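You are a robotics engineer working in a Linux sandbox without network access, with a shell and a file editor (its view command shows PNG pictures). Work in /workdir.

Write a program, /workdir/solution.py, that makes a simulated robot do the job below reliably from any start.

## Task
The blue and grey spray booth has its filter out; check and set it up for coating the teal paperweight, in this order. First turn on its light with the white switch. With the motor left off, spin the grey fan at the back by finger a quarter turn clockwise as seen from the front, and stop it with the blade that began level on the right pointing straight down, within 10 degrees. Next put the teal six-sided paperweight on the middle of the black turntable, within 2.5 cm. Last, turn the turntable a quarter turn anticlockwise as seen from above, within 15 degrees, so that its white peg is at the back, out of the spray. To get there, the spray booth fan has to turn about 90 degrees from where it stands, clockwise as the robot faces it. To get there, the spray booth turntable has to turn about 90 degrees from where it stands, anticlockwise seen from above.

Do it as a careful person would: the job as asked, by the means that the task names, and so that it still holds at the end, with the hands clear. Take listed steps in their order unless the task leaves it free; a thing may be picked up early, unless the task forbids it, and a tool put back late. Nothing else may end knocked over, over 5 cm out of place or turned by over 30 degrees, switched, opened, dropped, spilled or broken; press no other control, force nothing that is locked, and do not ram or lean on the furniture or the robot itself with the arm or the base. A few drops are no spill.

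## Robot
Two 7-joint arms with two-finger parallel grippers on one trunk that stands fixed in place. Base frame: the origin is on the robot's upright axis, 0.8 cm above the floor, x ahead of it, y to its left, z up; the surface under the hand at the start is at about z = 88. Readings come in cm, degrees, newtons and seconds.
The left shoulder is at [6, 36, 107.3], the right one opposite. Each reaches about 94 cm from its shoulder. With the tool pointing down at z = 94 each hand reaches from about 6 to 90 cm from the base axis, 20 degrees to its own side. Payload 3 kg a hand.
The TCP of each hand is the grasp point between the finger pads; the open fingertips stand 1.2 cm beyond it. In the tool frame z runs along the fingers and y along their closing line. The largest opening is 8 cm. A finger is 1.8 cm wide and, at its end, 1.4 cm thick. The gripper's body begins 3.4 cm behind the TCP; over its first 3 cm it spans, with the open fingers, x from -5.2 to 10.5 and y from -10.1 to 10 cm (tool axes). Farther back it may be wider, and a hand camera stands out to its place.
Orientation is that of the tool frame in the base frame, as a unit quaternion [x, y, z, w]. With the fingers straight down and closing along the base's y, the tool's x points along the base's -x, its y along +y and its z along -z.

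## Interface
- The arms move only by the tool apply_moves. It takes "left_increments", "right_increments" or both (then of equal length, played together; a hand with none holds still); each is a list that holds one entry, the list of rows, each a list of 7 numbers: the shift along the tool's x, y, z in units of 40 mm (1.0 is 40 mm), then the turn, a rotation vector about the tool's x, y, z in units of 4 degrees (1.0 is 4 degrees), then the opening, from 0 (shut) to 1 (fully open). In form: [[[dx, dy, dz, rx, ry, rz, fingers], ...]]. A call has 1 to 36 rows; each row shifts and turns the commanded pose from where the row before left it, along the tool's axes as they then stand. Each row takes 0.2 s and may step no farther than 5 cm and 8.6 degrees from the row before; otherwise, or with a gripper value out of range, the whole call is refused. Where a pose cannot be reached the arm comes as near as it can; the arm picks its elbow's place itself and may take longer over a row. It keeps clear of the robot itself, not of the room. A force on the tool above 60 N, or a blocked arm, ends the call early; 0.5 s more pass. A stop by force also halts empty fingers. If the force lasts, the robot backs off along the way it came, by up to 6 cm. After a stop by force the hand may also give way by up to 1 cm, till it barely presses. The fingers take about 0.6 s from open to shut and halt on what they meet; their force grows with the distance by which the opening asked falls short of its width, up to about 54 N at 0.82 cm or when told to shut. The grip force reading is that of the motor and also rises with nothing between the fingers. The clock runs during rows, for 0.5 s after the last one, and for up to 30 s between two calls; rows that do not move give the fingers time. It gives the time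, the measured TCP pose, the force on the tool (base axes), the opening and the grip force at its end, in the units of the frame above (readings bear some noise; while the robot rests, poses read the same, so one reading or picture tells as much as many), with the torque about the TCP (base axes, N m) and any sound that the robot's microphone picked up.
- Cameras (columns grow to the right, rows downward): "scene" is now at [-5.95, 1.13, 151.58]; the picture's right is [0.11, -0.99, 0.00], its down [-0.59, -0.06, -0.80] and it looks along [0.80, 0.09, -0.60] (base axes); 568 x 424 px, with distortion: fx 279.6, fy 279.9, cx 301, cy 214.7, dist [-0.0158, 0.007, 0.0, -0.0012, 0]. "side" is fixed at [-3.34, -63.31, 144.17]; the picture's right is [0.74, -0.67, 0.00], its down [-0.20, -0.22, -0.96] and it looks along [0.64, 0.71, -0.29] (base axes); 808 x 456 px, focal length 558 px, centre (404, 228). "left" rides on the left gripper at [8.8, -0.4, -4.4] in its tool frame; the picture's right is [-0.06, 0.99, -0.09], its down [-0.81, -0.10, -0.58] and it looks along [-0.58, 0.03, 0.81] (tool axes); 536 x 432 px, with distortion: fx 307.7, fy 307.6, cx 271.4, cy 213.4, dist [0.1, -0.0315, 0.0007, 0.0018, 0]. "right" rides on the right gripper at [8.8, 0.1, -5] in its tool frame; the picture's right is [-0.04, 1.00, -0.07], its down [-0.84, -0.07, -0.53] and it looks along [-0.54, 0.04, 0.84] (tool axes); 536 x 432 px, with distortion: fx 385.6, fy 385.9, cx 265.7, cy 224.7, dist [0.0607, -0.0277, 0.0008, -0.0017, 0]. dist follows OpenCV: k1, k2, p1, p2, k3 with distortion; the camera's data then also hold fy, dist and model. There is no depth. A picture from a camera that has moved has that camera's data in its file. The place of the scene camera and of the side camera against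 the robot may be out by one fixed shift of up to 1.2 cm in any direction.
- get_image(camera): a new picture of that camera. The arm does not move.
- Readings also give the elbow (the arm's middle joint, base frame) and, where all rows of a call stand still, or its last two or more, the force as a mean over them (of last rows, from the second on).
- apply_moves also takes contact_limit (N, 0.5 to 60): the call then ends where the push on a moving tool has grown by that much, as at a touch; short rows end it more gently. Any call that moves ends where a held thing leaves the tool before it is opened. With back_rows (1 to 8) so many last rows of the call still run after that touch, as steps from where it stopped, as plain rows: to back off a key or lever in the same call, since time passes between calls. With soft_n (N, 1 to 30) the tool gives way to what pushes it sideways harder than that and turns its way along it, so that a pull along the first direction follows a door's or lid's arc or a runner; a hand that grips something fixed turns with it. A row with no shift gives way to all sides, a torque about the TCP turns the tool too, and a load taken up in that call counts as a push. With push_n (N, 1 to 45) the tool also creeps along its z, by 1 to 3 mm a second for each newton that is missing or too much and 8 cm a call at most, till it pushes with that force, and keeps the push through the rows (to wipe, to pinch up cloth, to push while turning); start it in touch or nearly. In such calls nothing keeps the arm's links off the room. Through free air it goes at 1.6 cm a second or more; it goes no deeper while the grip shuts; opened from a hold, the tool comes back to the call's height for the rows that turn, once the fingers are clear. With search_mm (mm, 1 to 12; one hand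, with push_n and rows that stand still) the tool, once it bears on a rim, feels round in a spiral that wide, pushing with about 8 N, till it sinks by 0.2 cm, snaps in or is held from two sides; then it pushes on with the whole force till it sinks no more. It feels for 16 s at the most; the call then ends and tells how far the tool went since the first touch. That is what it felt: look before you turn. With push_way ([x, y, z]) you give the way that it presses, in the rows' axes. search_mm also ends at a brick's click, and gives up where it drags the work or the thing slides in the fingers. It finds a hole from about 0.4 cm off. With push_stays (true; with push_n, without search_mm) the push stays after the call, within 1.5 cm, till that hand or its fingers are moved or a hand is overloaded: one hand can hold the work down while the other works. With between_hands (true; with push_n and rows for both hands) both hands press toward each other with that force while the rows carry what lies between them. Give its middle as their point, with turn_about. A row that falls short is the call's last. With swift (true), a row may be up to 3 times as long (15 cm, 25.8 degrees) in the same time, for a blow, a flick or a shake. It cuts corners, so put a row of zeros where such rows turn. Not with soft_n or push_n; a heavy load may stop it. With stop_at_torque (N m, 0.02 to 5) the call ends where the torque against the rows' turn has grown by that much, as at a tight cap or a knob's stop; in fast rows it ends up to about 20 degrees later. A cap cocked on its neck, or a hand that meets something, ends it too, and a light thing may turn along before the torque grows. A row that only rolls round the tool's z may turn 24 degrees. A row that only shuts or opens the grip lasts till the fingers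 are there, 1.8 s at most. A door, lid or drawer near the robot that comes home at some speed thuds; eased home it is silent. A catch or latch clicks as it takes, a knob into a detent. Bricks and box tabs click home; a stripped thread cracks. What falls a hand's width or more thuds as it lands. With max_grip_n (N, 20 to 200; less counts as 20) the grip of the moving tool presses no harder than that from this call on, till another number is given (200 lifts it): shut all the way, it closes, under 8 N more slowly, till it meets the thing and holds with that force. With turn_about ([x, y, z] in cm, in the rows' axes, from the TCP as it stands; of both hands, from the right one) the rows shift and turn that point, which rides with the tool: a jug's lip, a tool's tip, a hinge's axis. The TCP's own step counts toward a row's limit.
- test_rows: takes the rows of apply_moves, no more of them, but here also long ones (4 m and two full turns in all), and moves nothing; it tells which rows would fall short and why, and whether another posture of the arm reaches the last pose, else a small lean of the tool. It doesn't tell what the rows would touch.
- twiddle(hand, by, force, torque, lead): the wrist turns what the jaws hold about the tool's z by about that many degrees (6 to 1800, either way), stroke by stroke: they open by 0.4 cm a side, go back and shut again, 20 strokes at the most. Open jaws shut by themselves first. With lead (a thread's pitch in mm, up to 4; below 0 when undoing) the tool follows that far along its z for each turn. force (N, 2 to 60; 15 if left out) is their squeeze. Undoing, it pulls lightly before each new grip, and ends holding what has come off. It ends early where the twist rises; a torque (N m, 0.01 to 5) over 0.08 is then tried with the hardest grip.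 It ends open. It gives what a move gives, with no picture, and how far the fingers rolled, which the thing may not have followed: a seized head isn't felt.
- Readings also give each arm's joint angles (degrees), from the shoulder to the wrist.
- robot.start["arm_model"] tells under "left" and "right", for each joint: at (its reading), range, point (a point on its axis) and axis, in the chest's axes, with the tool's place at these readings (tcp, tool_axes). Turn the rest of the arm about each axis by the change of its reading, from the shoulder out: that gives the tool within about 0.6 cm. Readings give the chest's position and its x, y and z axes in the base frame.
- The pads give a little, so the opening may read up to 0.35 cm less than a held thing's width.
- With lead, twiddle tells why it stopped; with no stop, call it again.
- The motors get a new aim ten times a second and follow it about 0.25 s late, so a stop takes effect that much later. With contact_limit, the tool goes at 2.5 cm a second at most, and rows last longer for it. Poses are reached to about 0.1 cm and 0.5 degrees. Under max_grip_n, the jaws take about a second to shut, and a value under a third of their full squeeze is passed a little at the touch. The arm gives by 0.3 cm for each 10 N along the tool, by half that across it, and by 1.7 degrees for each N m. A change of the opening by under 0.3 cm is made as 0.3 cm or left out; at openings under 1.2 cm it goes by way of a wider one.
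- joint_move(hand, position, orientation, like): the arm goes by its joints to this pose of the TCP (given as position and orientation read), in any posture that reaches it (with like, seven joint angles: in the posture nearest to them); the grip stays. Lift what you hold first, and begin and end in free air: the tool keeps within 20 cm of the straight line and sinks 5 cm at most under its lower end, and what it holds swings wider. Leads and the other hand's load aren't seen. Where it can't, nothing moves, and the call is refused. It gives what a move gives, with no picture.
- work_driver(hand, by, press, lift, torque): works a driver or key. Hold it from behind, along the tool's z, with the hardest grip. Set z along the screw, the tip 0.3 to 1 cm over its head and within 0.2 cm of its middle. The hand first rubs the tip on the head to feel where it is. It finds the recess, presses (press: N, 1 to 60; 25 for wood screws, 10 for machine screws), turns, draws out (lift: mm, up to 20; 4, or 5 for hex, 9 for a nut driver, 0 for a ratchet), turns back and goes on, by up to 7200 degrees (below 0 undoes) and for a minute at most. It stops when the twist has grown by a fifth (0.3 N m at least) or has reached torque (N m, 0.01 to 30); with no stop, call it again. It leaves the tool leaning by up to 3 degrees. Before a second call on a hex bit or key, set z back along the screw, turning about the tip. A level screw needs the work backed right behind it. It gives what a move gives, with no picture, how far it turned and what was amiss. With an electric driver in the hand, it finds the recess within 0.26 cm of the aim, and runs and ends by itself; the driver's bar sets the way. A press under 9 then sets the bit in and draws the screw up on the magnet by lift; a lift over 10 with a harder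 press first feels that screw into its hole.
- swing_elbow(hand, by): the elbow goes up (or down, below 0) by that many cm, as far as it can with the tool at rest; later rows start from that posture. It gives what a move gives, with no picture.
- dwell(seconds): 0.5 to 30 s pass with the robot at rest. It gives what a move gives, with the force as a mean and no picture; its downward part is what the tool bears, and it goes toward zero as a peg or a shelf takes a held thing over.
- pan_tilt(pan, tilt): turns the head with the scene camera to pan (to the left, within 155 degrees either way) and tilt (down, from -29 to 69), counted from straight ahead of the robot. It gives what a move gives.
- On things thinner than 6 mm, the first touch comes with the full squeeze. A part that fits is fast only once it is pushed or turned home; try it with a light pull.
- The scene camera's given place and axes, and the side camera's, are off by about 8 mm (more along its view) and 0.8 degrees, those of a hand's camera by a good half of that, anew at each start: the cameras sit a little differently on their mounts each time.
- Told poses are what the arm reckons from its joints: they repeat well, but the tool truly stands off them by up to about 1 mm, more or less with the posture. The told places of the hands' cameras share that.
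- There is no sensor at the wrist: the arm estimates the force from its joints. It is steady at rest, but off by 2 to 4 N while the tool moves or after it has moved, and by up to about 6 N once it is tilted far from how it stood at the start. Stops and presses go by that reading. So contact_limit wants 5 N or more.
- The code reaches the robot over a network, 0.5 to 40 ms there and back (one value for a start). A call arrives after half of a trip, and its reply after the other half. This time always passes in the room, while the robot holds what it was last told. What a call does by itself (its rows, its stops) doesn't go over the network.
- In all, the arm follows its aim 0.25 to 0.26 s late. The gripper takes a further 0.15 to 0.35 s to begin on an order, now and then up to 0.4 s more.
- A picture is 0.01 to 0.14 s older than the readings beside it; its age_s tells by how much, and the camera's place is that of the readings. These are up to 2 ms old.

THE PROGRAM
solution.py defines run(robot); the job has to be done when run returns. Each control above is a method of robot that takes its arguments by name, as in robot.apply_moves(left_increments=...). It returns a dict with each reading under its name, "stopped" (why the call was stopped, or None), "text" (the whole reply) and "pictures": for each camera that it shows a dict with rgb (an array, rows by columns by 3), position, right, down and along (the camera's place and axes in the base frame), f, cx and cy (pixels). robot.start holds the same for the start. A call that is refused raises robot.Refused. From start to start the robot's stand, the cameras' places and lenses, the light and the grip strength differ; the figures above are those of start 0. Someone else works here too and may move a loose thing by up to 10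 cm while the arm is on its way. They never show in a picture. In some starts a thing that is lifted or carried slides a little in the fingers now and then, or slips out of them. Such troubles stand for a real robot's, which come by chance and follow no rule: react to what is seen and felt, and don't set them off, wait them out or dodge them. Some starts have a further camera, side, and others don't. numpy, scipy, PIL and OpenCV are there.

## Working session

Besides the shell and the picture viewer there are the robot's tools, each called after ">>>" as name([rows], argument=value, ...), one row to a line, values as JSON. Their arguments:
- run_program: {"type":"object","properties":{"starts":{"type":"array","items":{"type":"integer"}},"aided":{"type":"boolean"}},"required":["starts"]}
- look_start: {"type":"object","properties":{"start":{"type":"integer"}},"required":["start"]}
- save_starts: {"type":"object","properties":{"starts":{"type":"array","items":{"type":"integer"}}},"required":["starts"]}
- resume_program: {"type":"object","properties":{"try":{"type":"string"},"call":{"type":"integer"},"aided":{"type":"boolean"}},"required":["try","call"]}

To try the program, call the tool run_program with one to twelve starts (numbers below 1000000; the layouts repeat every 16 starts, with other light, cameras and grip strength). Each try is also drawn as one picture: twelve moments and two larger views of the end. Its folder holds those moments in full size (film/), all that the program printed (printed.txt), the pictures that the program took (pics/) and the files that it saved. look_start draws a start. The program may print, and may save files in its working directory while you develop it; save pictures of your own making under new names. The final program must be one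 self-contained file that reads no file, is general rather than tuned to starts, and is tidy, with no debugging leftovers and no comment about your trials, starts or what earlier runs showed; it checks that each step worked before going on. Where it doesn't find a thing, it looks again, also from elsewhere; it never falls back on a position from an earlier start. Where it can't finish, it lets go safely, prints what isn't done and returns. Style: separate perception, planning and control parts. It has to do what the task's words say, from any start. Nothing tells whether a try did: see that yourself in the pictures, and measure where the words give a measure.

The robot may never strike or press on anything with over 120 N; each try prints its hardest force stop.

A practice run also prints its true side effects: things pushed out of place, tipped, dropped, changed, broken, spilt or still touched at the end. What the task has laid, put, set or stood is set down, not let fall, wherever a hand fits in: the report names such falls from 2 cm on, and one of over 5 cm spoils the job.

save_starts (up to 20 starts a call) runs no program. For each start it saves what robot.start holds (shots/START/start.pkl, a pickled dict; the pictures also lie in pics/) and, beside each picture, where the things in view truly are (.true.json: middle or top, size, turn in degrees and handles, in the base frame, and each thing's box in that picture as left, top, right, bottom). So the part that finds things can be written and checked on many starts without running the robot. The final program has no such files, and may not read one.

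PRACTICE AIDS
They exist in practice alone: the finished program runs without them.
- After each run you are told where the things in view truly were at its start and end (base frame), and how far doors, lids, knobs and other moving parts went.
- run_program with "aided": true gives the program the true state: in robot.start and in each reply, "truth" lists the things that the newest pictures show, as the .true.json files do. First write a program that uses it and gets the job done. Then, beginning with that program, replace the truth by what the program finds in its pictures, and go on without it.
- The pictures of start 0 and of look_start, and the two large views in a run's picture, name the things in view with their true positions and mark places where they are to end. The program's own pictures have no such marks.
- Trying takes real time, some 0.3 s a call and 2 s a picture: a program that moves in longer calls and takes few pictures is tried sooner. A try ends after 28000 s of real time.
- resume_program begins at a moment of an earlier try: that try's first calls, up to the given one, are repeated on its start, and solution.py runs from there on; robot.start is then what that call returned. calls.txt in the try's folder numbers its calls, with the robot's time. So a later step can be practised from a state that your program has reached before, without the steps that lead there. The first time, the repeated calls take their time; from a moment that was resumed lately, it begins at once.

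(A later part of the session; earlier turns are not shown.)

View /tmp/m2010.png

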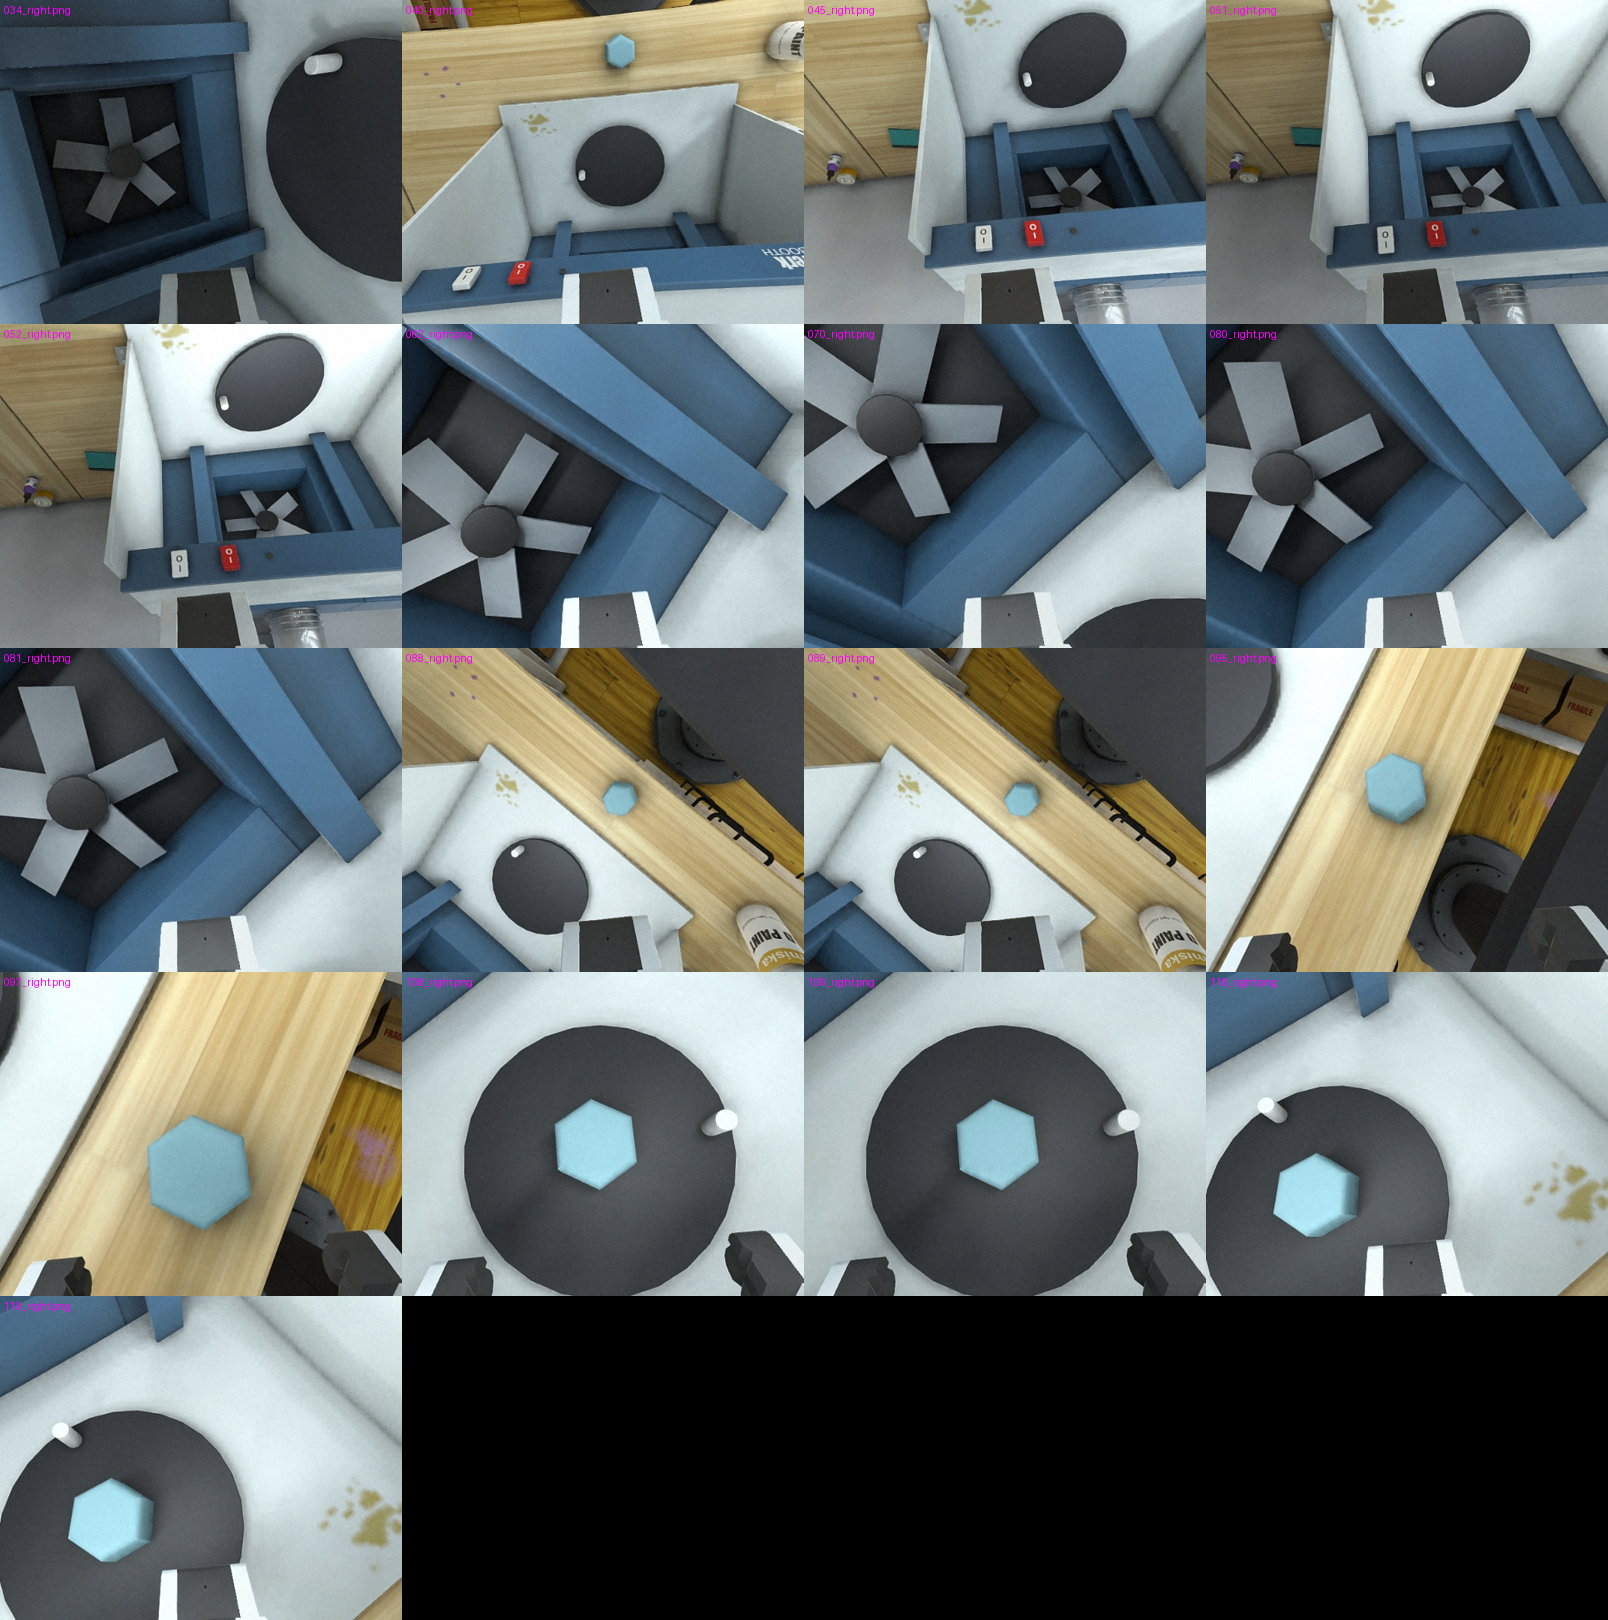

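```bash
cd /workdir && sed -n 1,232p src/d_plan.py; cat dev/build.sh; ls dev
```

```text
# ======================================================================================================
# Planning
# ======================================================================================================

READY = np.radians([10, -20, 5, 125, 0, 60, 0])  # the elbow up and the hand ahead
PARKED = np.radians([-20, -35, 0, 90, 0, 120, 0])  # the hand high and out to its side
FULL_OPENING, FINGERTIP, FINGER_HALF_WIDTH, FINGER_THICKNESS = 8.0, 1.2, 0.9, 1.4
LEAVING = 8.0  # how far the hand draws back from what it has set down
HAND_BULK = np.array([[0, -6, -6], [0, 6, -6], [6, 0, -6], [0, 0, -3]])  # the hand as a few balls like the links'
CAMERA_PLACE, CAMERA_TILT = (8.8, 0.0, -4.7), 34.0


def hand_balls(opening):
    """Balls (x, y, z, radius) that cover the hand, in tool axes. The last six are the fingers."""
    balls = [(x, y, -4.05, 0.7) for x in (-1.4, 1.4) for y in np.linspace(-9.5, 9.5, 13)]
    balls += [(0, y, -7.4, 2.9) for y in np.linspace(-7.4, 7.4, 5)]
    balls += [(-4.5, y, z, 0.8) for y in (-1, 1) for z in (-5.6, -7.5)]
    balls += [(9, 0, -6.0, 2.3), (6, 0, -8, 1.6), (0, 5.5, -12, 3), (0, -5.5, -12, 3)]
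    for side in (-1, 1):
        balls += [(0, side * (opening / 2 + y), z, r) for y, z, r in ((1.4, -2.7, 1.3), (0.8, -1.1, 1), (0.7, 0.3, 1))]
    return np.array(balls)


class Arm:
    """Kinematics of one arm, for many postures at once."""

    LEVER = 30.0  # cm of shift that weigh as much as one radian of turn
    FIRST_WRIST_BALL = 15

    def __init__(self, start, side):
        model = start["arm_model"][side]
        chest, origin = np.array(start["chest axes"]).T, np.array(start["chest position"])
        self.side = side
        self.home = np.radians(model["at"])
        self.low, self.high = np.radians(model["range"]).T
        self.axis = unit(np.array(model["axis"]) @ chest.T)
        self.point = np.array(model["point"]) @ chest.T + origin
        self.tcp = chest @ model["tcp"] + origin
        self.tool = Rotation.from_matrix(chest @ np.array(model["tool_axes"]).T).as_matrix()
        self.skew = [np.cross(np.eye(3), axis) for axis in self.axis]
        self._cover_links()

    def _cover_links(self):
        shoulder, elbow, wrist, flange = self.point[[1, 3, 4, 6]]
        mirror = np.sign(self.axis[0, 2])
        upper, fore, strut, along = mirror * self.axis[[2, 4, 5, 6]]
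        balls = [(1, shoulder + k * self.axis[1], 6) for k in (-7, 0, 7)]
        balls += [(1, shoulder + k * upper, 6) for k in (12, 20, 27)]
        balls += [(2, elbow + k * self.axis[3], 6) for k in (-6.5, 0, 6.5)]
        balls += [(4, wrist - back * fore + out * strut, r) for back, out, r in (
            (33, 0, 6), (28, 0, 6), (22, 0, 5.8), (18, 5, 5), (13, 8.2, 3.6), (7, 9.2, 3.6),
            (0, 8, 5.4), (0, 4, 5.2), (0, 0, 5.2))]
        balls += [(5, flange - k * along, 5) for k in (3.5, 9, 14.5)]
        self.link, self.ball, self.radius = (np.array(column) for column in zip(*balls))

    def _links(self, q):
        turn, shift = np.broadcast_to(np.eye(3), (len(q), 3, 3)), np.zeros((len(q), 3))
        turns, shifts = [], []
        for angle, skew, point in zip((q - self.home).T[..., None, None], self.skew, self.point):
            onward = turn @ (np.eye(3) + np.sin(angle) * skew + (1 - np.cos(angle)) * (skew @ skew))
            turn, shift = onward, shift + (turn - onward) @ point
            turns.append(turn)
            shifts.append(shift)
        return np.stack(turns, 1), np.stack(shifts, 1)

    def shape(self, q):
        """TCP, tool axes and the centres of the links' balls."""
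        turns, shifts = self._links(q)
        balls = np.einsum("nkij,kj->nki", turns[:, self.link], self.ball) + shifts[:, self.link]
        return turns[:, 6] @ self.tcp + shifts[:, 6], turns[:, 6] @ self.tool, balls

    def solve(self, q, position, frame, steps):
        """Go from q to a pose with the least joint motion, as the robot does. Returns postures and misses (cm)."""
        for step in range(steps + 1):
            turns, shifts = self._links(q)
            tcp = turns[:, 6] @ self.tcp + shifts[:, 6]
            left = frame @ (turns[:, 6] @ self.tool).transpose(0, 2, 1)
            sine = (left[:, [2, 0, 1], [1, 2, 0]] - left[:, [1, 2, 0], [2, 0, 1]]) / 2
            size = np.linalg.norm(sine, axis=1) + 1e-12
            angle = np.arctan2(size, (np.trace(left, axis1=1, axis2=2) - 1) / 2)
            error = np.c_[(position - tcp) / self.LEVER, sine * (angle / size)[:, None]]
            if step == steps:
                return q, self.LEVER * np.linalg.norm(error, axis=1)
            axes = np.einsum("nkij,kj->nki", turns, self.axis)
            levers = tcp[:, None] - np.einsum("nkij,kj->nki", turns, self.point) - shifts
            effect = np.concatenate([np.cross(axes, levers) / self.LEVER, axes], 2)
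            normal = effect.transpose(0, 2, 1) @ effect + 0.002 * np.eye(6)
            change = (effect @ np.linalg.solve(normal, error[..., None]))[..., 0]
            change /= np.maximum(1, np.abs(change).max(1, keepdims=True) / 0.6)
            q = np.clip(q + change, self.low, self.high)


def nearest(these, those):
    """Least distance between two sets of points, for each of many cases."""
    squares = (these ** 2).sum(2)[:, :, None] + (those ** 2).sum(2)[:, None] - 2 * these @ those.transpose(0, 2, 1)
    return np.sqrt(np.maximum(squares.min((1, 2)), 0))


class Room:
    """What one arm has to keep clear of.

    Margins come with a column for each obstacle. They are in cm for the hand; the arm's links want twice as much.
    """

    def __init__(self, booth, arm, other_balls, loose):
        self.booth, self.arm, self.other = booth, arm, other_balls
        boxes = {name: np.reshape(bounds, (3, 2)) * booth.scale[:, None] for name, bounds in KEEP_OUT.items()}
        for name, (foot, radius, height) in loose.items():
            boxes[name] = booth.offsets(foot)[:, None] + [[-radius, radius], [-radius, radius], [-5, height]]
        self.names = [*boxes, "trunk", "mast"]
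        corners = np.array(list(boxes.values()), np.float32)
        self.middle, self.half = corners.mean(2), np.ptp(corners, axis=2) / 2

    def _gaps(self, centres, radii):
        local = self.booth.offsets(centres).astype(np.float32)
        x, y, z = (np.abs(local[..., i, None] - self.middle[:, i]) - self.half[:, i] for i in range(3))
        outside = np.sqrt(np.maximum(x, 0) ** 2 + np.maximum(y, 0) ** 2 + np.maximum(z, 0) ** 2)
        boxes = outside + np.minimum(np.maximum(np.maximum(x, y), z), 0)
        x, y, z = np.split(centres.astype(np.float32), 3, axis=-1)
        trunk, mast = np.maximum(x - 21, z - float(self.arm.point[0, 2]) + 32), np.hypot(x + 12, y) - 13
        return np.concatenate([boxes, trunk, mast], -1) - radii[:, None].astype(np.float32)

    def hand_margins(self, tcp, frame, motion):
        if len(tcp) > 200:
            return np.concatenate([self.hand_margins(tcp[i:i + 200], frame[i:i + 200], motion)
                                   for i in range(0, len(tcp), 200)])
        balls = hand_balls(motion.opening)
        gaps = self._gaps(tcp[:, None] + balls[:, :3] @ frame.transpose(0, 2, 1), balls[:, 3])
        gaps[:, -6:, np.isin(self.names, motion.skimming)] *= 2.5
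        gaps[:, -6:, np.isin(self.names, motion.touching)] = np.inf
        return gaps.min(1)

    def arm_margins(self, q):
        arm = self.arm
        tcp, frame, balls = arm.shape(q)
        hand = tcp[:, None] + HAND_BULK @ frame.transpose(0, 2, 1)
        moving = np.concatenate([balls[:, 3:], hand], 1)
        pedestal = np.broadcast_to(arm.point[0] - np.outer([10, 20, 28], UP), (len(q), 3, 3))
        inner, outer = np.concatenate([balls[:, :6], pedestal], 1), moving[:, arm.FIRST_WRIST_BALL - 3:]
        gaps = np.c_[self._gaps(balls[:, 3:], arm.radius[3:]).min(1),
                     nearest(outer, inner) - 13, nearest(moving, self.other[None]) - 16]
        joints = np.degrees(np.minimum(q - arm.low, arm.high - q).min(1))
        bend = np.degrees(q[:, 3]) - 28  # the elbow must not go through straight
        return np.c_[gaps / 2, joints / 7, bend / 7]


class Motion:
    """A family of tool paths. path maps columns of parameters to positions (n, k, 3) and tool axes (n, k, 3, 3)."""

    opening = 0.0
    touching = ()  # what the fingers may touch
    skimming = ()  # what they may come close to
    moving = ()  # what goes along with the hand
    least, enough = 0.6, 2.0  # margins
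    tries = 500

    def paths(self, choices):
        positions, frames = self.path(**dict(zip(self.bounds, choices.T[..., None])))
        shape = len(choices), positions.shape[-2], 3
        return np.broadcast_to(positions, shape), np.broadcast_to(frames, shape + (3,))

    def poses(self, choice):
        return list(zip(*(part[0] for part in self.paths(choice[None]))))

    def dense_paths(self, choices):
        """The paths, with further poses between those that lie far apart."""
        positions, frames = self.paths(choices)
        lengths = np.linalg.norm(np.diff(positions[0], axis=0), axis=1)
        stations = np.concatenate([[0], *(np.linspace(k, k + 1, 2 + int(cm / 5))[1:] for k, cm in enumerate(lengths))])
        shares = np.maximum(0, 1 - np.abs(stations[:, None] - np.arange(len(lengths) + 1)))
        blend = np.einsum("mk,nkij->nmij", shares, frames)
        return shares @ positions, 1.5 * blend - 0.5 * blend @ blend.swapaxes(2, 3) @ blend

    def liking(self, choices):
        """Where there is room to spare, the middle of the bounds is preferred."""
        low, high = np.array(list(self.bounds.values()), float).T
        return -0.3 * (((choices - low) / (high - low) - 0.5) ** 2).sum(1)


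class Viewing(Motion):
    """Aim the hand's camera at a point of the booth."""

    def __init__(self, booth, target, distance, dip, heading=(-30, 30), spin=(-90, 270), enough=4.0):
        self.booth, self.target, self.enough = booth, booth.place(target), enough
        self.bounds = {"distance": distance, "dip": dip, "heading": heading, "spin": spin}

    def path(self, distance, dip, heading, spin):
        gaze = tool_frame(self.booth.yaw + heading, dip, spin)
        frames = gaze @ Rotation.from_euler("y", CAMERA_TILT, degrees=True).as_matrix()
        return self.target - distance[..., None] * gaze[..., 2] - turned(frames, CAMERA_PLACE), frames


class Pressing(Motion):
    """Bring the edge of the shut fingers to the upper half of the white switch: look, stand near, touch.

    The last stretch slants upward, as the rocker's face moves when it tips, so that the fingers do not rub on it.
    """

    touching = ("switches", "fascia", "roof")
    bounds = {"heading": (-5, 5), "pitch": (50, 70)}

    def __init__(self, booth):
        self.booth = booth

    def path(self, heading, pitch):
        frames = tool_frame(self.booth.yaw + heading, pitch, 180)
        spot = self.booth.place([SWITCH_FRONT, WHITE_SWITCH, SWITCH_HIGH - 0.55])
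        way = np.array([[-13, 2, 6], [-2, 0, -1], [0.4, 0, 0.2]]) @ self.booth.axes.T
        return spot + way - turned(frames, [-FINGER_HALF_WIDTH, 0, FINGERTIP]), frames


class Stroking(Motion):
    """Turn the fan with the shut fingertips: look, stand near, dip in beside a blade, push (3), draw out, look."""

    touching = ("fan",)
    least, enough, tries = 0.5, 1.3, 3000
    bounds = {"heading": (-35, 35), "pitch": (-28, 28), "roll": (-180, 180), "veer": (-8, 8), "nod": (-8, 8),
              "twist": (-25, 25), "radius": (4.6, 6.4), "blade": (-0.49, 4.49)}
    DIP = 0.7

    def __init__(self, booth, angle, by):
        self.booth, self.angle, self.by = booth, angle, by

    def liking(self, choices):
        return -(choices[:, :2] ** 2).sum(1) / 10000

    def path(self, heading, pitch, roll, veer, nod, twist, radius, blade):
        booth, done = self.booth, np.array([0, 0, 0, 1 / 3, 2 / 3, 1, 1, 1])
        depth = np.array([-15, -4, *[self.DIP] * 4, -4, -15])
        gap = np.array([0.8, 0.8, 0.8, 0, 0, 0, 0.8, 0.8])
        swing = 2 * done - 1
        frames = tool_frame(booth.yaw + heading + swing * veer, pitch + swing * nod, roll + swing * twist)
cd /workdir; cat src/[a-f]_*.py > solution.py; [ "$1" = final ] || cat dev/dbg.py >> solution.py; python -m pyflakes solution.py 2>/dev/null; python -c "import ast;ast.parse(open('solution.py').read())"; wc -l solution.py
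a.txt
b.txt
b_old.py
base.py
build.sh
c_old.py
cal.py
dbg.py
drop.py
fail.py
geo.py
kin.py
lib.py
m1.png
m2.png
mont.py
pl.py
sub.py
sum.py
t1.py
t10.py
t11.py
t12.py
t13.py
t14.py
t15.py
t16.py
t17.py
t18.py
t19.py
t2.py
t20.py
t21.py
t22.py
t23.py
t24.py
t3.py
t4.py
t5.py
t6.py
t7.py
t8.py
t9.py
tab.py
tr.py
tri.py
world.py
x1.py
```

```bash
cd /workdir && cat src/b_booth.py; cat dev/hooks.py 2>/dev/null | head -150; ls runs/020_start2010/film; cat runs/020_start2010/pics/070_right.json
```

```text
# ======================================================================================================
# Shapes of the things
# ======================================================================================================
# Booth frame: origin on the middle of the turntable's top, x toward the fan, y to the left, z up. These are
# proportions only: the booth's place, heading and its size along each axis are measured from the pictures.

BENCH_FRONT, BENCH, FLOOR, CEILING, ROOF = -32.0, -2.45, -1.5, 35.5, 38.0
LIP, SIDE_FRONT, FASCIA, RAIL_FRONT, BACK, DUCT_END, REAR = -15.5, -10.3, -6.8, 13.57, 17.5, 26.25, 30.0
DUCT_SIDE, RAIL_IN, RAIL_OUT, SIDE = 10.75, 12.24, 15.62, 22.83
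DUCT_LOW, DUCT_HIGH, RAIL_TOP, FASCIA_LOW = 5.8, 28.4, 30.5, 33.7
SWITCH_FRONT, WHITE_SWITCH, RED_SWITCH, SWITCH_LOW, SWITCH_HIGH = -7.62, -17.55, -12.7, 34.54, 37.06
FAN_HEIGHT, FAN_FRONT, FAN_RADIUS, HUB_RADIUS = 17.1, 21.45, 9.55, 2.5
BLADE_HALF_WIDTH, BLADE_TWIST, BLADE_SPACING = 2.01, 26.0, 72.0
TABLE_RADIUS, TABLE_THICKNESS, PEG_ORBIT, PEG_RADIUS, PEG_HEIGHT = 9.72, 1.04, 8.25, 0.68, 3.0

STRUCTURE = {
    "floor": ("white", LIP, BACK, -SIDE, SIDE, BENCH, FLOOR),
    "left wall": ("white", SIDE_FRONT, REAR, SIDE, SIDE + 0.7, BENCH, FASCIA_LOW),
    "right wall": ("white", SIDE_FRONT, REAR, -SIDE - 0.7, -SIDE, BENCH, FASCIA_LOW),
    "left eaves": (None, SIDE_FRONT, REAR, SIDE - 1, SIDE + 0.7, FASCIA_LOW, ROOF),
    "right eaves": (None, SIDE_FRONT, REAR, -SIDE - 0.7, 1 - SIDE, FASCIA_LOW, ROOF),
    "fascia": ("blue", FASCIA, FASCIA + 0.6, -SIDE, SIDE, FASCIA_LOW, ROOF),
    "roof": (None, FASCIA + 0.6, 11.5, -SIDE, SIDE, CEILING, ROOF),
    "under duct": ("blue", BACK, REAR, -SIDE, SIDE, FLOOR, DUCT_LOW),
    "over duct": ("blue", BACK, REAR, -SIDE, SIDE, DUCT_HIGH, ROOF),
    "left of duct": ("blue", BACK, REAR, DUCT_SIDE, SIDE, DUCT_LOW, DUCT_HIGH),
    "right of duct": ("blue", BACK, REAR, -SIDE, -DUCT_SIDE, DUCT_LOW, DUCT_HIGH),
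    "end of duct": ("black", DUCT_END, REAR, -DUCT_SIDE, DUCT_SIDE, DUCT_LOW, DUCT_HIGH),
    "left rail": ("blue", RAIL_FRONT, RAIL_FRONT + 0.4, RAIL_IN, RAIL_OUT, FLOOR, RAIL_TOP),
    "right rail": ("blue", RAIL_FRONT, RAIL_FRONT + 0.4, -RAIL_OUT, -RAIL_IN, FLOOR, RAIL_TOP),
    "left slot": (None, RAIL_FRONT + 0.4, BACK, RAIL_IN, RAIL_OUT, FLOOR, RAIL_TOP),
    "right slot": (None, RAIL_FRONT + 0.4, BACK, -RAIL_OUT, -RAIL_IN, FLOOR, RAIL_TOP),
}
KEEP_OUT = {
    "bench": (BENCH_FRONT, 40, -200, 200, -90, BENCH),
    "turntable": (-TABLE_RADIUS, TABLE_RADIUS, -TABLE_RADIUS, TABLE_RADIUS, -9, 0),
    "fan": (FAN_FRONT, REAR, -DUCT_SIDE, DUCT_SIDE, DUCT_LOW, DUCT_HIGH),
    "switches": (SWITCH_FRONT, FASCIA, WHITE_SWITCH - 1, RED_SWITCH + 1, SWITCH_LOW, SWITCH_HIGH),
    "wall and shelves": (5, 60, -200, 200, 48, 200),
    "things on the left": (-28, 40, 25, 200, -9, 19),
    "things on the right": (-20, 40, -200, -48, -9, 25),
    "side bench": (-200, 40, -200, -60, -90, BENCH),
    "things on the side bench": (-200, 40, -200, -80, -90, 200),
    **{name: part[1:] for name, part in STRUCTURE.items()},
}


class Booth:
    """The booth, from its place (x, y, z), its heading and its scale (x, y, z).

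    Angles on the fan count anticlockwise from level right, seen from the front. Angles on the turntable count
    anticlockwise from the back, seen from above.
    """

    def __init__(self, values):
        self.origin, self.yaw, self.scale = values[:3], values[3], values[4:7]
        self.fan_scale = np.sqrt(self.scale[1] * self.scale[2])
        c, s = cos(self.yaw), sin(self.yaw)
        self.axes = np.array([[c, -s, 0], [s, c, 0], [0, 0, 1]])
        self.inward = self.axes[:, 0]

    def place(self, points):
        """Base-frame places of points given in the booth's proportions."""
        return self.origin + (np.asarray(points) * self.scale) @ self.axes.T

    def offsets(self, points):
        """Base-frame points in cm along the booth's axes."""
        return (points - self.origin) @ self.axes

    def spoke(self, angle):
        return vectors(0, -cos(angle), sin(angle)) @ self.axes.T

    def on_blade(self, angle, points):
        """Places of points given in cm behind the fan's front, out along a blade and anticlockwise across it."""
        depth, out, across = np.split(points, 3, axis=-1)
        hub = self.place([FAN_FRONT, 0, FAN_HEIGHT])
        return hub + depth * self.inward + out * self.spoke(angle) + across * self.spoke(angle + 90)

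    def on_table(self, angle, radius, height=0.0):
        return self.place(vectors(radius * cos(angle), radius * sin(angle), height))

    def ground(self, points):
        """The height of the turntable, the booth's floor or the bench, whichever lies under each point."""
        x, y, _ = np.moveaxis(self.offsets(points) / self.scale, -1, 0)
        level = np.select([np.hypot(x, y) < TABLE_RADIUS, (x > LIP) & (np.abs(y) < SIDE)], [0, FLOOR], BENCH)
        return self.origin[2] + level * self.scale[2]

    def solids(self):
        parts = [(paint, box(*bounds)) for paint, *bounds in STRUCTURE.values()]
        parts.append(("black", drum(TABLE_RADIUS, -TABLE_THICKNESS, 0, 24)))
        for paint, y in (("white", WHITE_SWITCH), ("red", RED_SWITCH)):
            parts.append((paint, box(SWITCH_FRONT, FASCIA, y - 0.72, y + 0.72, SWITCH_LOW, SWITCH_HIGH)))
        return [(paint, self.place(corners)) for paint, corners in parts]

    def fan(self, angle):
        twist = Rotation.from_euler("y", -BLADE_TWIST, degrees=True).as_matrix()
        blade = box(-0.15, 0.15, 2, FAN_RADIUS, -BLADE_HALF_WIDTH, BLADE_HALF_WIDTH) @ twist.T + [1, 0, 0]
        parts = [("grey", turn, blade) for turn in np.arange(0, 360, BLADE_SPACING)]
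        parts.append(("black", 0, drum(HUB_RADIUS, -0.05, 3.5, 24)[..., ::-1]))
        return [(paint, self.on_blade(angle + turn, corners * self.fan_scale)) for paint, turn, corners in parts]

    def peg(self, angle, orbit):
        return [("white", self.on_table(angle, orbit) + drum(PEG_RADIUS, 0, PEG_HEIGHT, 10) * self.scale)]

    def bench(self):
        return [("wood", self.place(box(-45, REAR, -60, 60, BENCH - 3, BENCH)))]


class Paperweight:
    """A six-sided block with a rounded top.

    Its values: the foot (x, y, z) under its middle, its turn about its own axis, its tilt (a level rotation
    vector), its width across the flats and its height.
    """

    USUAL_SIZE = np.array([5.05, 4.6])
    PROFILE = ((1.0, -0.5), (0.92, 0.42), (0.8, 0.5))  # width and level of three rings, as shares of its size

    def __init__(self, values):
        self.foot, self.turn, self.size = values[:3], values[3], values[6:]
        self.width, self.height = self.size
        self.tilt = np.hypot(*values[4:6])
        self.lean = Rotation.from_rotvec([*values[4:6], 0], degrees=True).as_matrix()
        self.axis = self.lean[:, 2]
        rings = np.array([ring(width / np.sqrt(3), z, 6, self.turn) for width, z in self.PROFILE * self.size])
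        rings = rings @ self.lean.T
        self.middle = self.foot - rings[..., 2].min() * UP
        self.rings = self.middle + rings

    def stands_like(self, other):
        return np.linalg.norm(self.middle - other.middle) < 2 and self.axis @ other.axis > cos(25)

    def solids(self):
        return [("teal", self.rings)]


00_0s.png
01_7s.png
02_24s.png
03_35s.png
04_47s.png
05_73s.png
06_86s.png
07_116s.png
08_130s.png
09_146s.png
10_184s.png
11_195s.png
{"position": [53.0, -11.07, 94.69], "right": [-0.1743, -0.7362, -0.654], "down": [-0.4623, 0.6475, -0.6057], "along": [0.8694, 0.1968, -0.4532], "f": 348.1, "cx": 251.9, "cy": 214.9, "fy": 349.5, "dist": [0.0916, -0.0297, 0.0011, 0.0, 0], "model": "radial", "age_s": 0.099}
```

```bash
cd /workdir && cat dev/dbg.py; cat dev/sum.py; sh dev/build.sh
```

```text
import pickle,time,builtins
np.set_printoptions(precision=2,suppress=True,linewidth=200)
_log=open('log.txt','w')
def log(*a): builtins.print(*a,file=_log,flush=True)
_call=Body.call;_n=[0];_T={}
def _logged(self,control,**a):
    _n[0]+=1
    try: r=_call(self,control,**a)
    except self.robot.Refused as e:
        log('   ',_n[0],control,'REFUSED',e,np.round(a.get('like',0)));raise
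    _T.update({t['name']:t for t in r.get('truth',[])})
    if control=='joint_move':
        s=a['hand'];A=self.hands[s].arm;q=np.array(r[s+'_joint angles'])
        d=np.linalg.norm(np.diff(A.shape(np.radians([q,a['like']]))[2],axis=0),axis=2).max()
        log('   ',_n[0],'jm',s,q.round(),'dev','%.1fcm'%d,'t',r['clock'],r['stopped'] or '',r.get('heard',''))
    elif control=='apply_moves':
        s='left' if 'left_increments' in a else 'right'
        log('   ',_n[0],'mv',s,r[s+'_position'],np.round(r[s+'_joint angles']),'F',r[s+'_ft_force'],'op',r[s+'_opening'],'t',r['clock'],(r['stopped'] or '')[:130],r.get('heard',''))
    elif control=='get_image':
        pickle.dump({**self.readings,'pictures':r['pictures'],'sight':_T.get('sight')},open(f'v{_n[0]:03d}.pkl','wb'));log('   ',_n[0],'img',a['camera'])
    return r
Body.call=_logged
def _wrap(cls,name,show):
    f=getattr(cls,name)
    def g(self,*a,**k):
        t=time.time();r=f(self,*a,**k);log(name,show(self,r,*a),'(%.1fs)'%(time.time()-t));return r
    setattr(cls,name,g)
def _booth(s,r,*a):
    if s.values is None: return None
    _T['sight']=s.values;b=s.booth;return f"{r} tt {b.origin} sw {b.place([-7.05,-17.55,35.8])} fan {b.place([22.4,0,17.1])} {s.values[3:8].round(3).tolist()} L {s.values[14:17]} R {s.values[20:23]}"
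for _m in('find_booth','size_up','add'): _wrap(Sight,_m,_booth)
_wrap(Sight,'lightness',lambda s,r,*a:r)
_wrap(Sight,'fan_angle',lambda s,r,*a:(r,_T.get('spray booth fan',{}).get('now')))
_wrap(Sight,'peg_angle',lambda s,r,*a:(r,_T.get('spray booth turntable',{}).get('now')))
_wrap(Sight,'paperweight',lambda s,r,*a:r and f"{r.foot} turn {r.turn:.1f} size {r.size} tilt {r.tilt:.0f} {r.axis} { {k:v for k,v in _T.get('dull resin paperweight',{}).items() if k in('centre','yaw','size','tilt')} }")
_wrap(Job,'plan',lambda s,r,h,m:f"{type(m).__name__} {r.side} margin {r.margin:.2f} {r.choice} {np.degrees(r.posture).round()} by {getattr(m,'by','')}")
_wrap(Job,'go',lambda s,r,*a:r)
_wrap(Job,'seek_fan',lambda s,r,*a:r)
_wrap(Job,'has_room',lambda s,r,m,c:f"{r} {rehearse(s.room(s.hand, PARKED, m.moving), m, s.hand.joints[None], c[None])[1].ravel()}")
import sys,re
for run in sys.argv[1:]:
    out=[]
    for l in open(run+'/log.txt'):
        if l.startswith('plan'): w=l.split();out.append(w[1][0]+w[2][0]+w[4][:-1])
        elif l.startswith('seek_fan'): out.append('fan%.0f'%float(l.split()[1]))
        elif l.startswith('peg_angle'): m=re.search(r'float64\(([-\d.e]+)',l);out.append('peg%.0f'%float(m[1]) if m else 'peg?')
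        elif l.startswith('fan_angle (None'): out.append('fan?')
        elif l.startswith('paperweight'): out.append('pw?' if 'None' in l[:18] else 'pw')
        elif l.startswith('lightness'): out.append('L%.2f'%float(l.split()[1]))
        elif re.match('(go|add|find_booth|has_room) False',l): out.append(l.split()[0].upper()+'-FALSE')
        elif 'REFUSED' in l: out.append('REFUSED')
        elif 'stopped' in l or re.search(r' t [\d.]+ +\S',l):
            out.append('<%s:%s>'%(l.split()[0],'SLIP' if 'left the tool' in l else 'touch'+(' thud' if 'thud' in l else '') if 'changed by' in l else re.split(r' t [\d.]+ ',l)[1].strip()[:60]))
    print(run.split('/')[-1],*out)
1418 solution.py
```

```bash
cd /workdir && python - <<'E'
from PIL import Image
fs=['05_73s','06_86s','07_116s','08_130s']
im=Image.new('RGB',(1400,1400))
for i,f in enumerate(fs):
    p=Image.open(f'runs/020_start2010/film/{f}.png').convert('RGB')
    print(p.size)
    p=p.crop((200,120,375,295)).resize((700,700),Image.LANCZOS)
    im.paste(p,((i%2)*700,(i//2)*700))
im.save('/tmp/f2010.png')
E
```

```text
(640, 400)
(640, 400)
(640, 400)
(640, 400)
```

View /tmp/f2010.png

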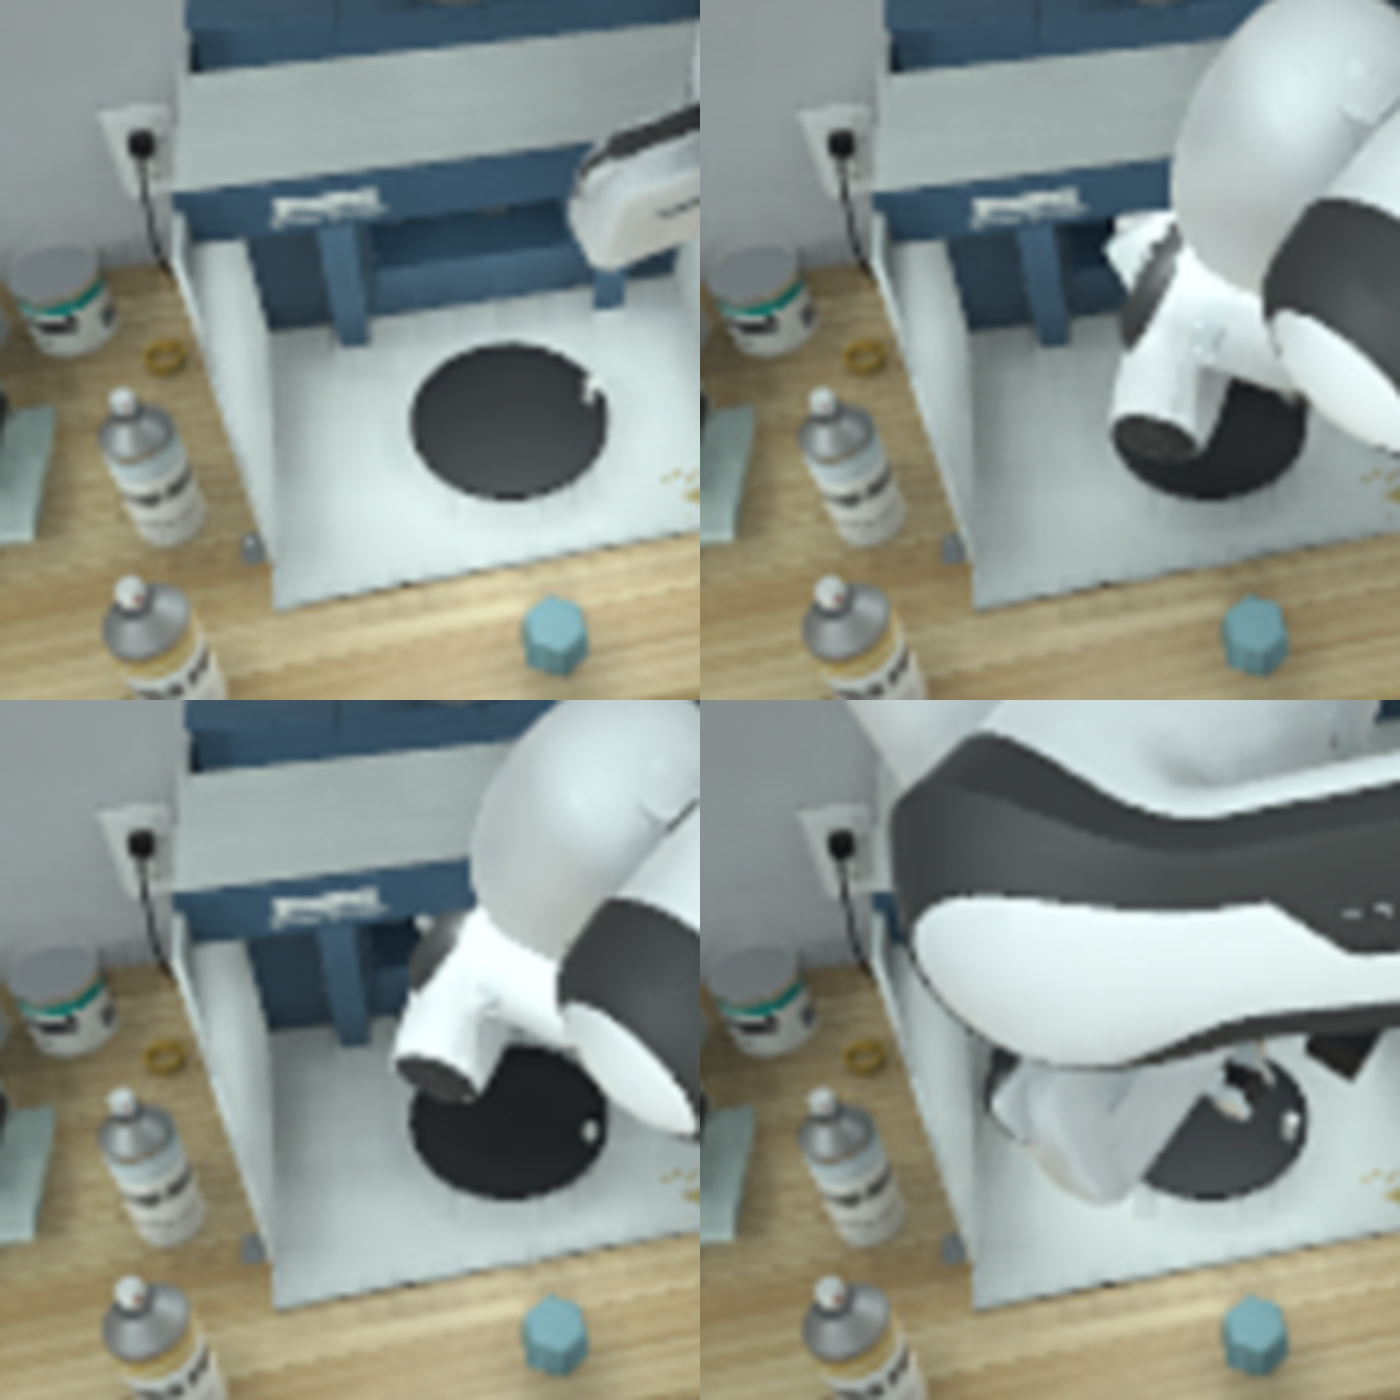

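>>> run_program(starts=[2010])

```text
start 2010: the program ran to its end; ended at 286 s after 145 calls; force stops 0; side effects: none; picture: runs/021_start2010/film.png
truly, at the start (base frame, cm): spray booth light switch middle [48.7, -23.5, 109.6], turned to -0.0 degrees (shut 0.0, open 24.0); spray booth fan middle [74.7, -4.0, 93.5], turned to -0.0 degrees (shut 0.0, open 360.0); dull resin paperweight middle [31.6, -7.8, 78.4], turned 96.0 degrees; top of the spray booth turntable top [53.6, -6.3, 78.6], turned -84.0 degrees; spray booth turntable middle [53.6, -6.4, 78.2], turned to 0.0 degrees (shut 0.0, open 360.0); spray booth fan switch middle [48.2, -19.0, 109.6], turned to -0.0 degrees (shut 0.0, open 24.0); can of clear sealer button middle [46.2, 23.2, 92.3], slid to -0.0 (shut 0.0, open 0.3)
truly, at the end (base frame, cm): spray booth light switch middle [48.7, -23.5, 109.7], turned to 24.0 degrees (shut 0.0, open 24.0); spray booth fan middle [74.7, -4.0, 93.5], turned to 90.8 degrees (shut 0.0, open 360.0); dull resin paperweight middle [53.7, -6.3, 80.5], turned 177.0 degrees; top of the spray booth turntable top [53.6, -6.3, 78.6], turned -125.0 degrees; spray booth turntable middle [53.6, -6.4, 78.2], turned to -41.1 degrees (shut 0.0, open 360.0); travel tumbler middle [70.0, 56.7, 141.4], turned -6.0 degrees; travel tumbler middle [68.0, 67.8, 141.4], turned -9.0 degrees
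truly, parts that move: spray booth light switch turns from 0 (shut) to 24 (open) degrees: -0 at the start, -0 to 24 on the way, 24 at the end; spray booth fan turns from 0 (shut) to 360 (open) degrees: -0 at the start, -0 to 94.5 on the way, 90.8 at the end; spray booth turntable turns from 0 (shut) to 360 (open) degrees: 0 at the start, -41.1 to 0 on the way, -41.1 at the end; spray booth fan switch turns from 0 (shut) to 24 (open) degrees: -0 at the start, -0 to -0 on the way, -0 at the end; can of clear sealer button slides from 0 (shut) to 3 (open) mm: -0 at the start, -0 to -0 on the way, -0 at the end; can of gold spray paint button slides from 0 (shut) to 3 (open) mm: -0 at the start, -0 to -0 on the way, -0 at the end; machine counter acrylics drawer slides from 0 (shut) to 368 (open) mm: 0 at the start, 0 to 0 on the way, 0 at the end; mug press clamp slides from 0 (shut) to 19 (open) mm: -0 at the start, -0 to -0 on the way, -0 at the end
Not done: turning the turntable (no arm gets there with room to spare).
```

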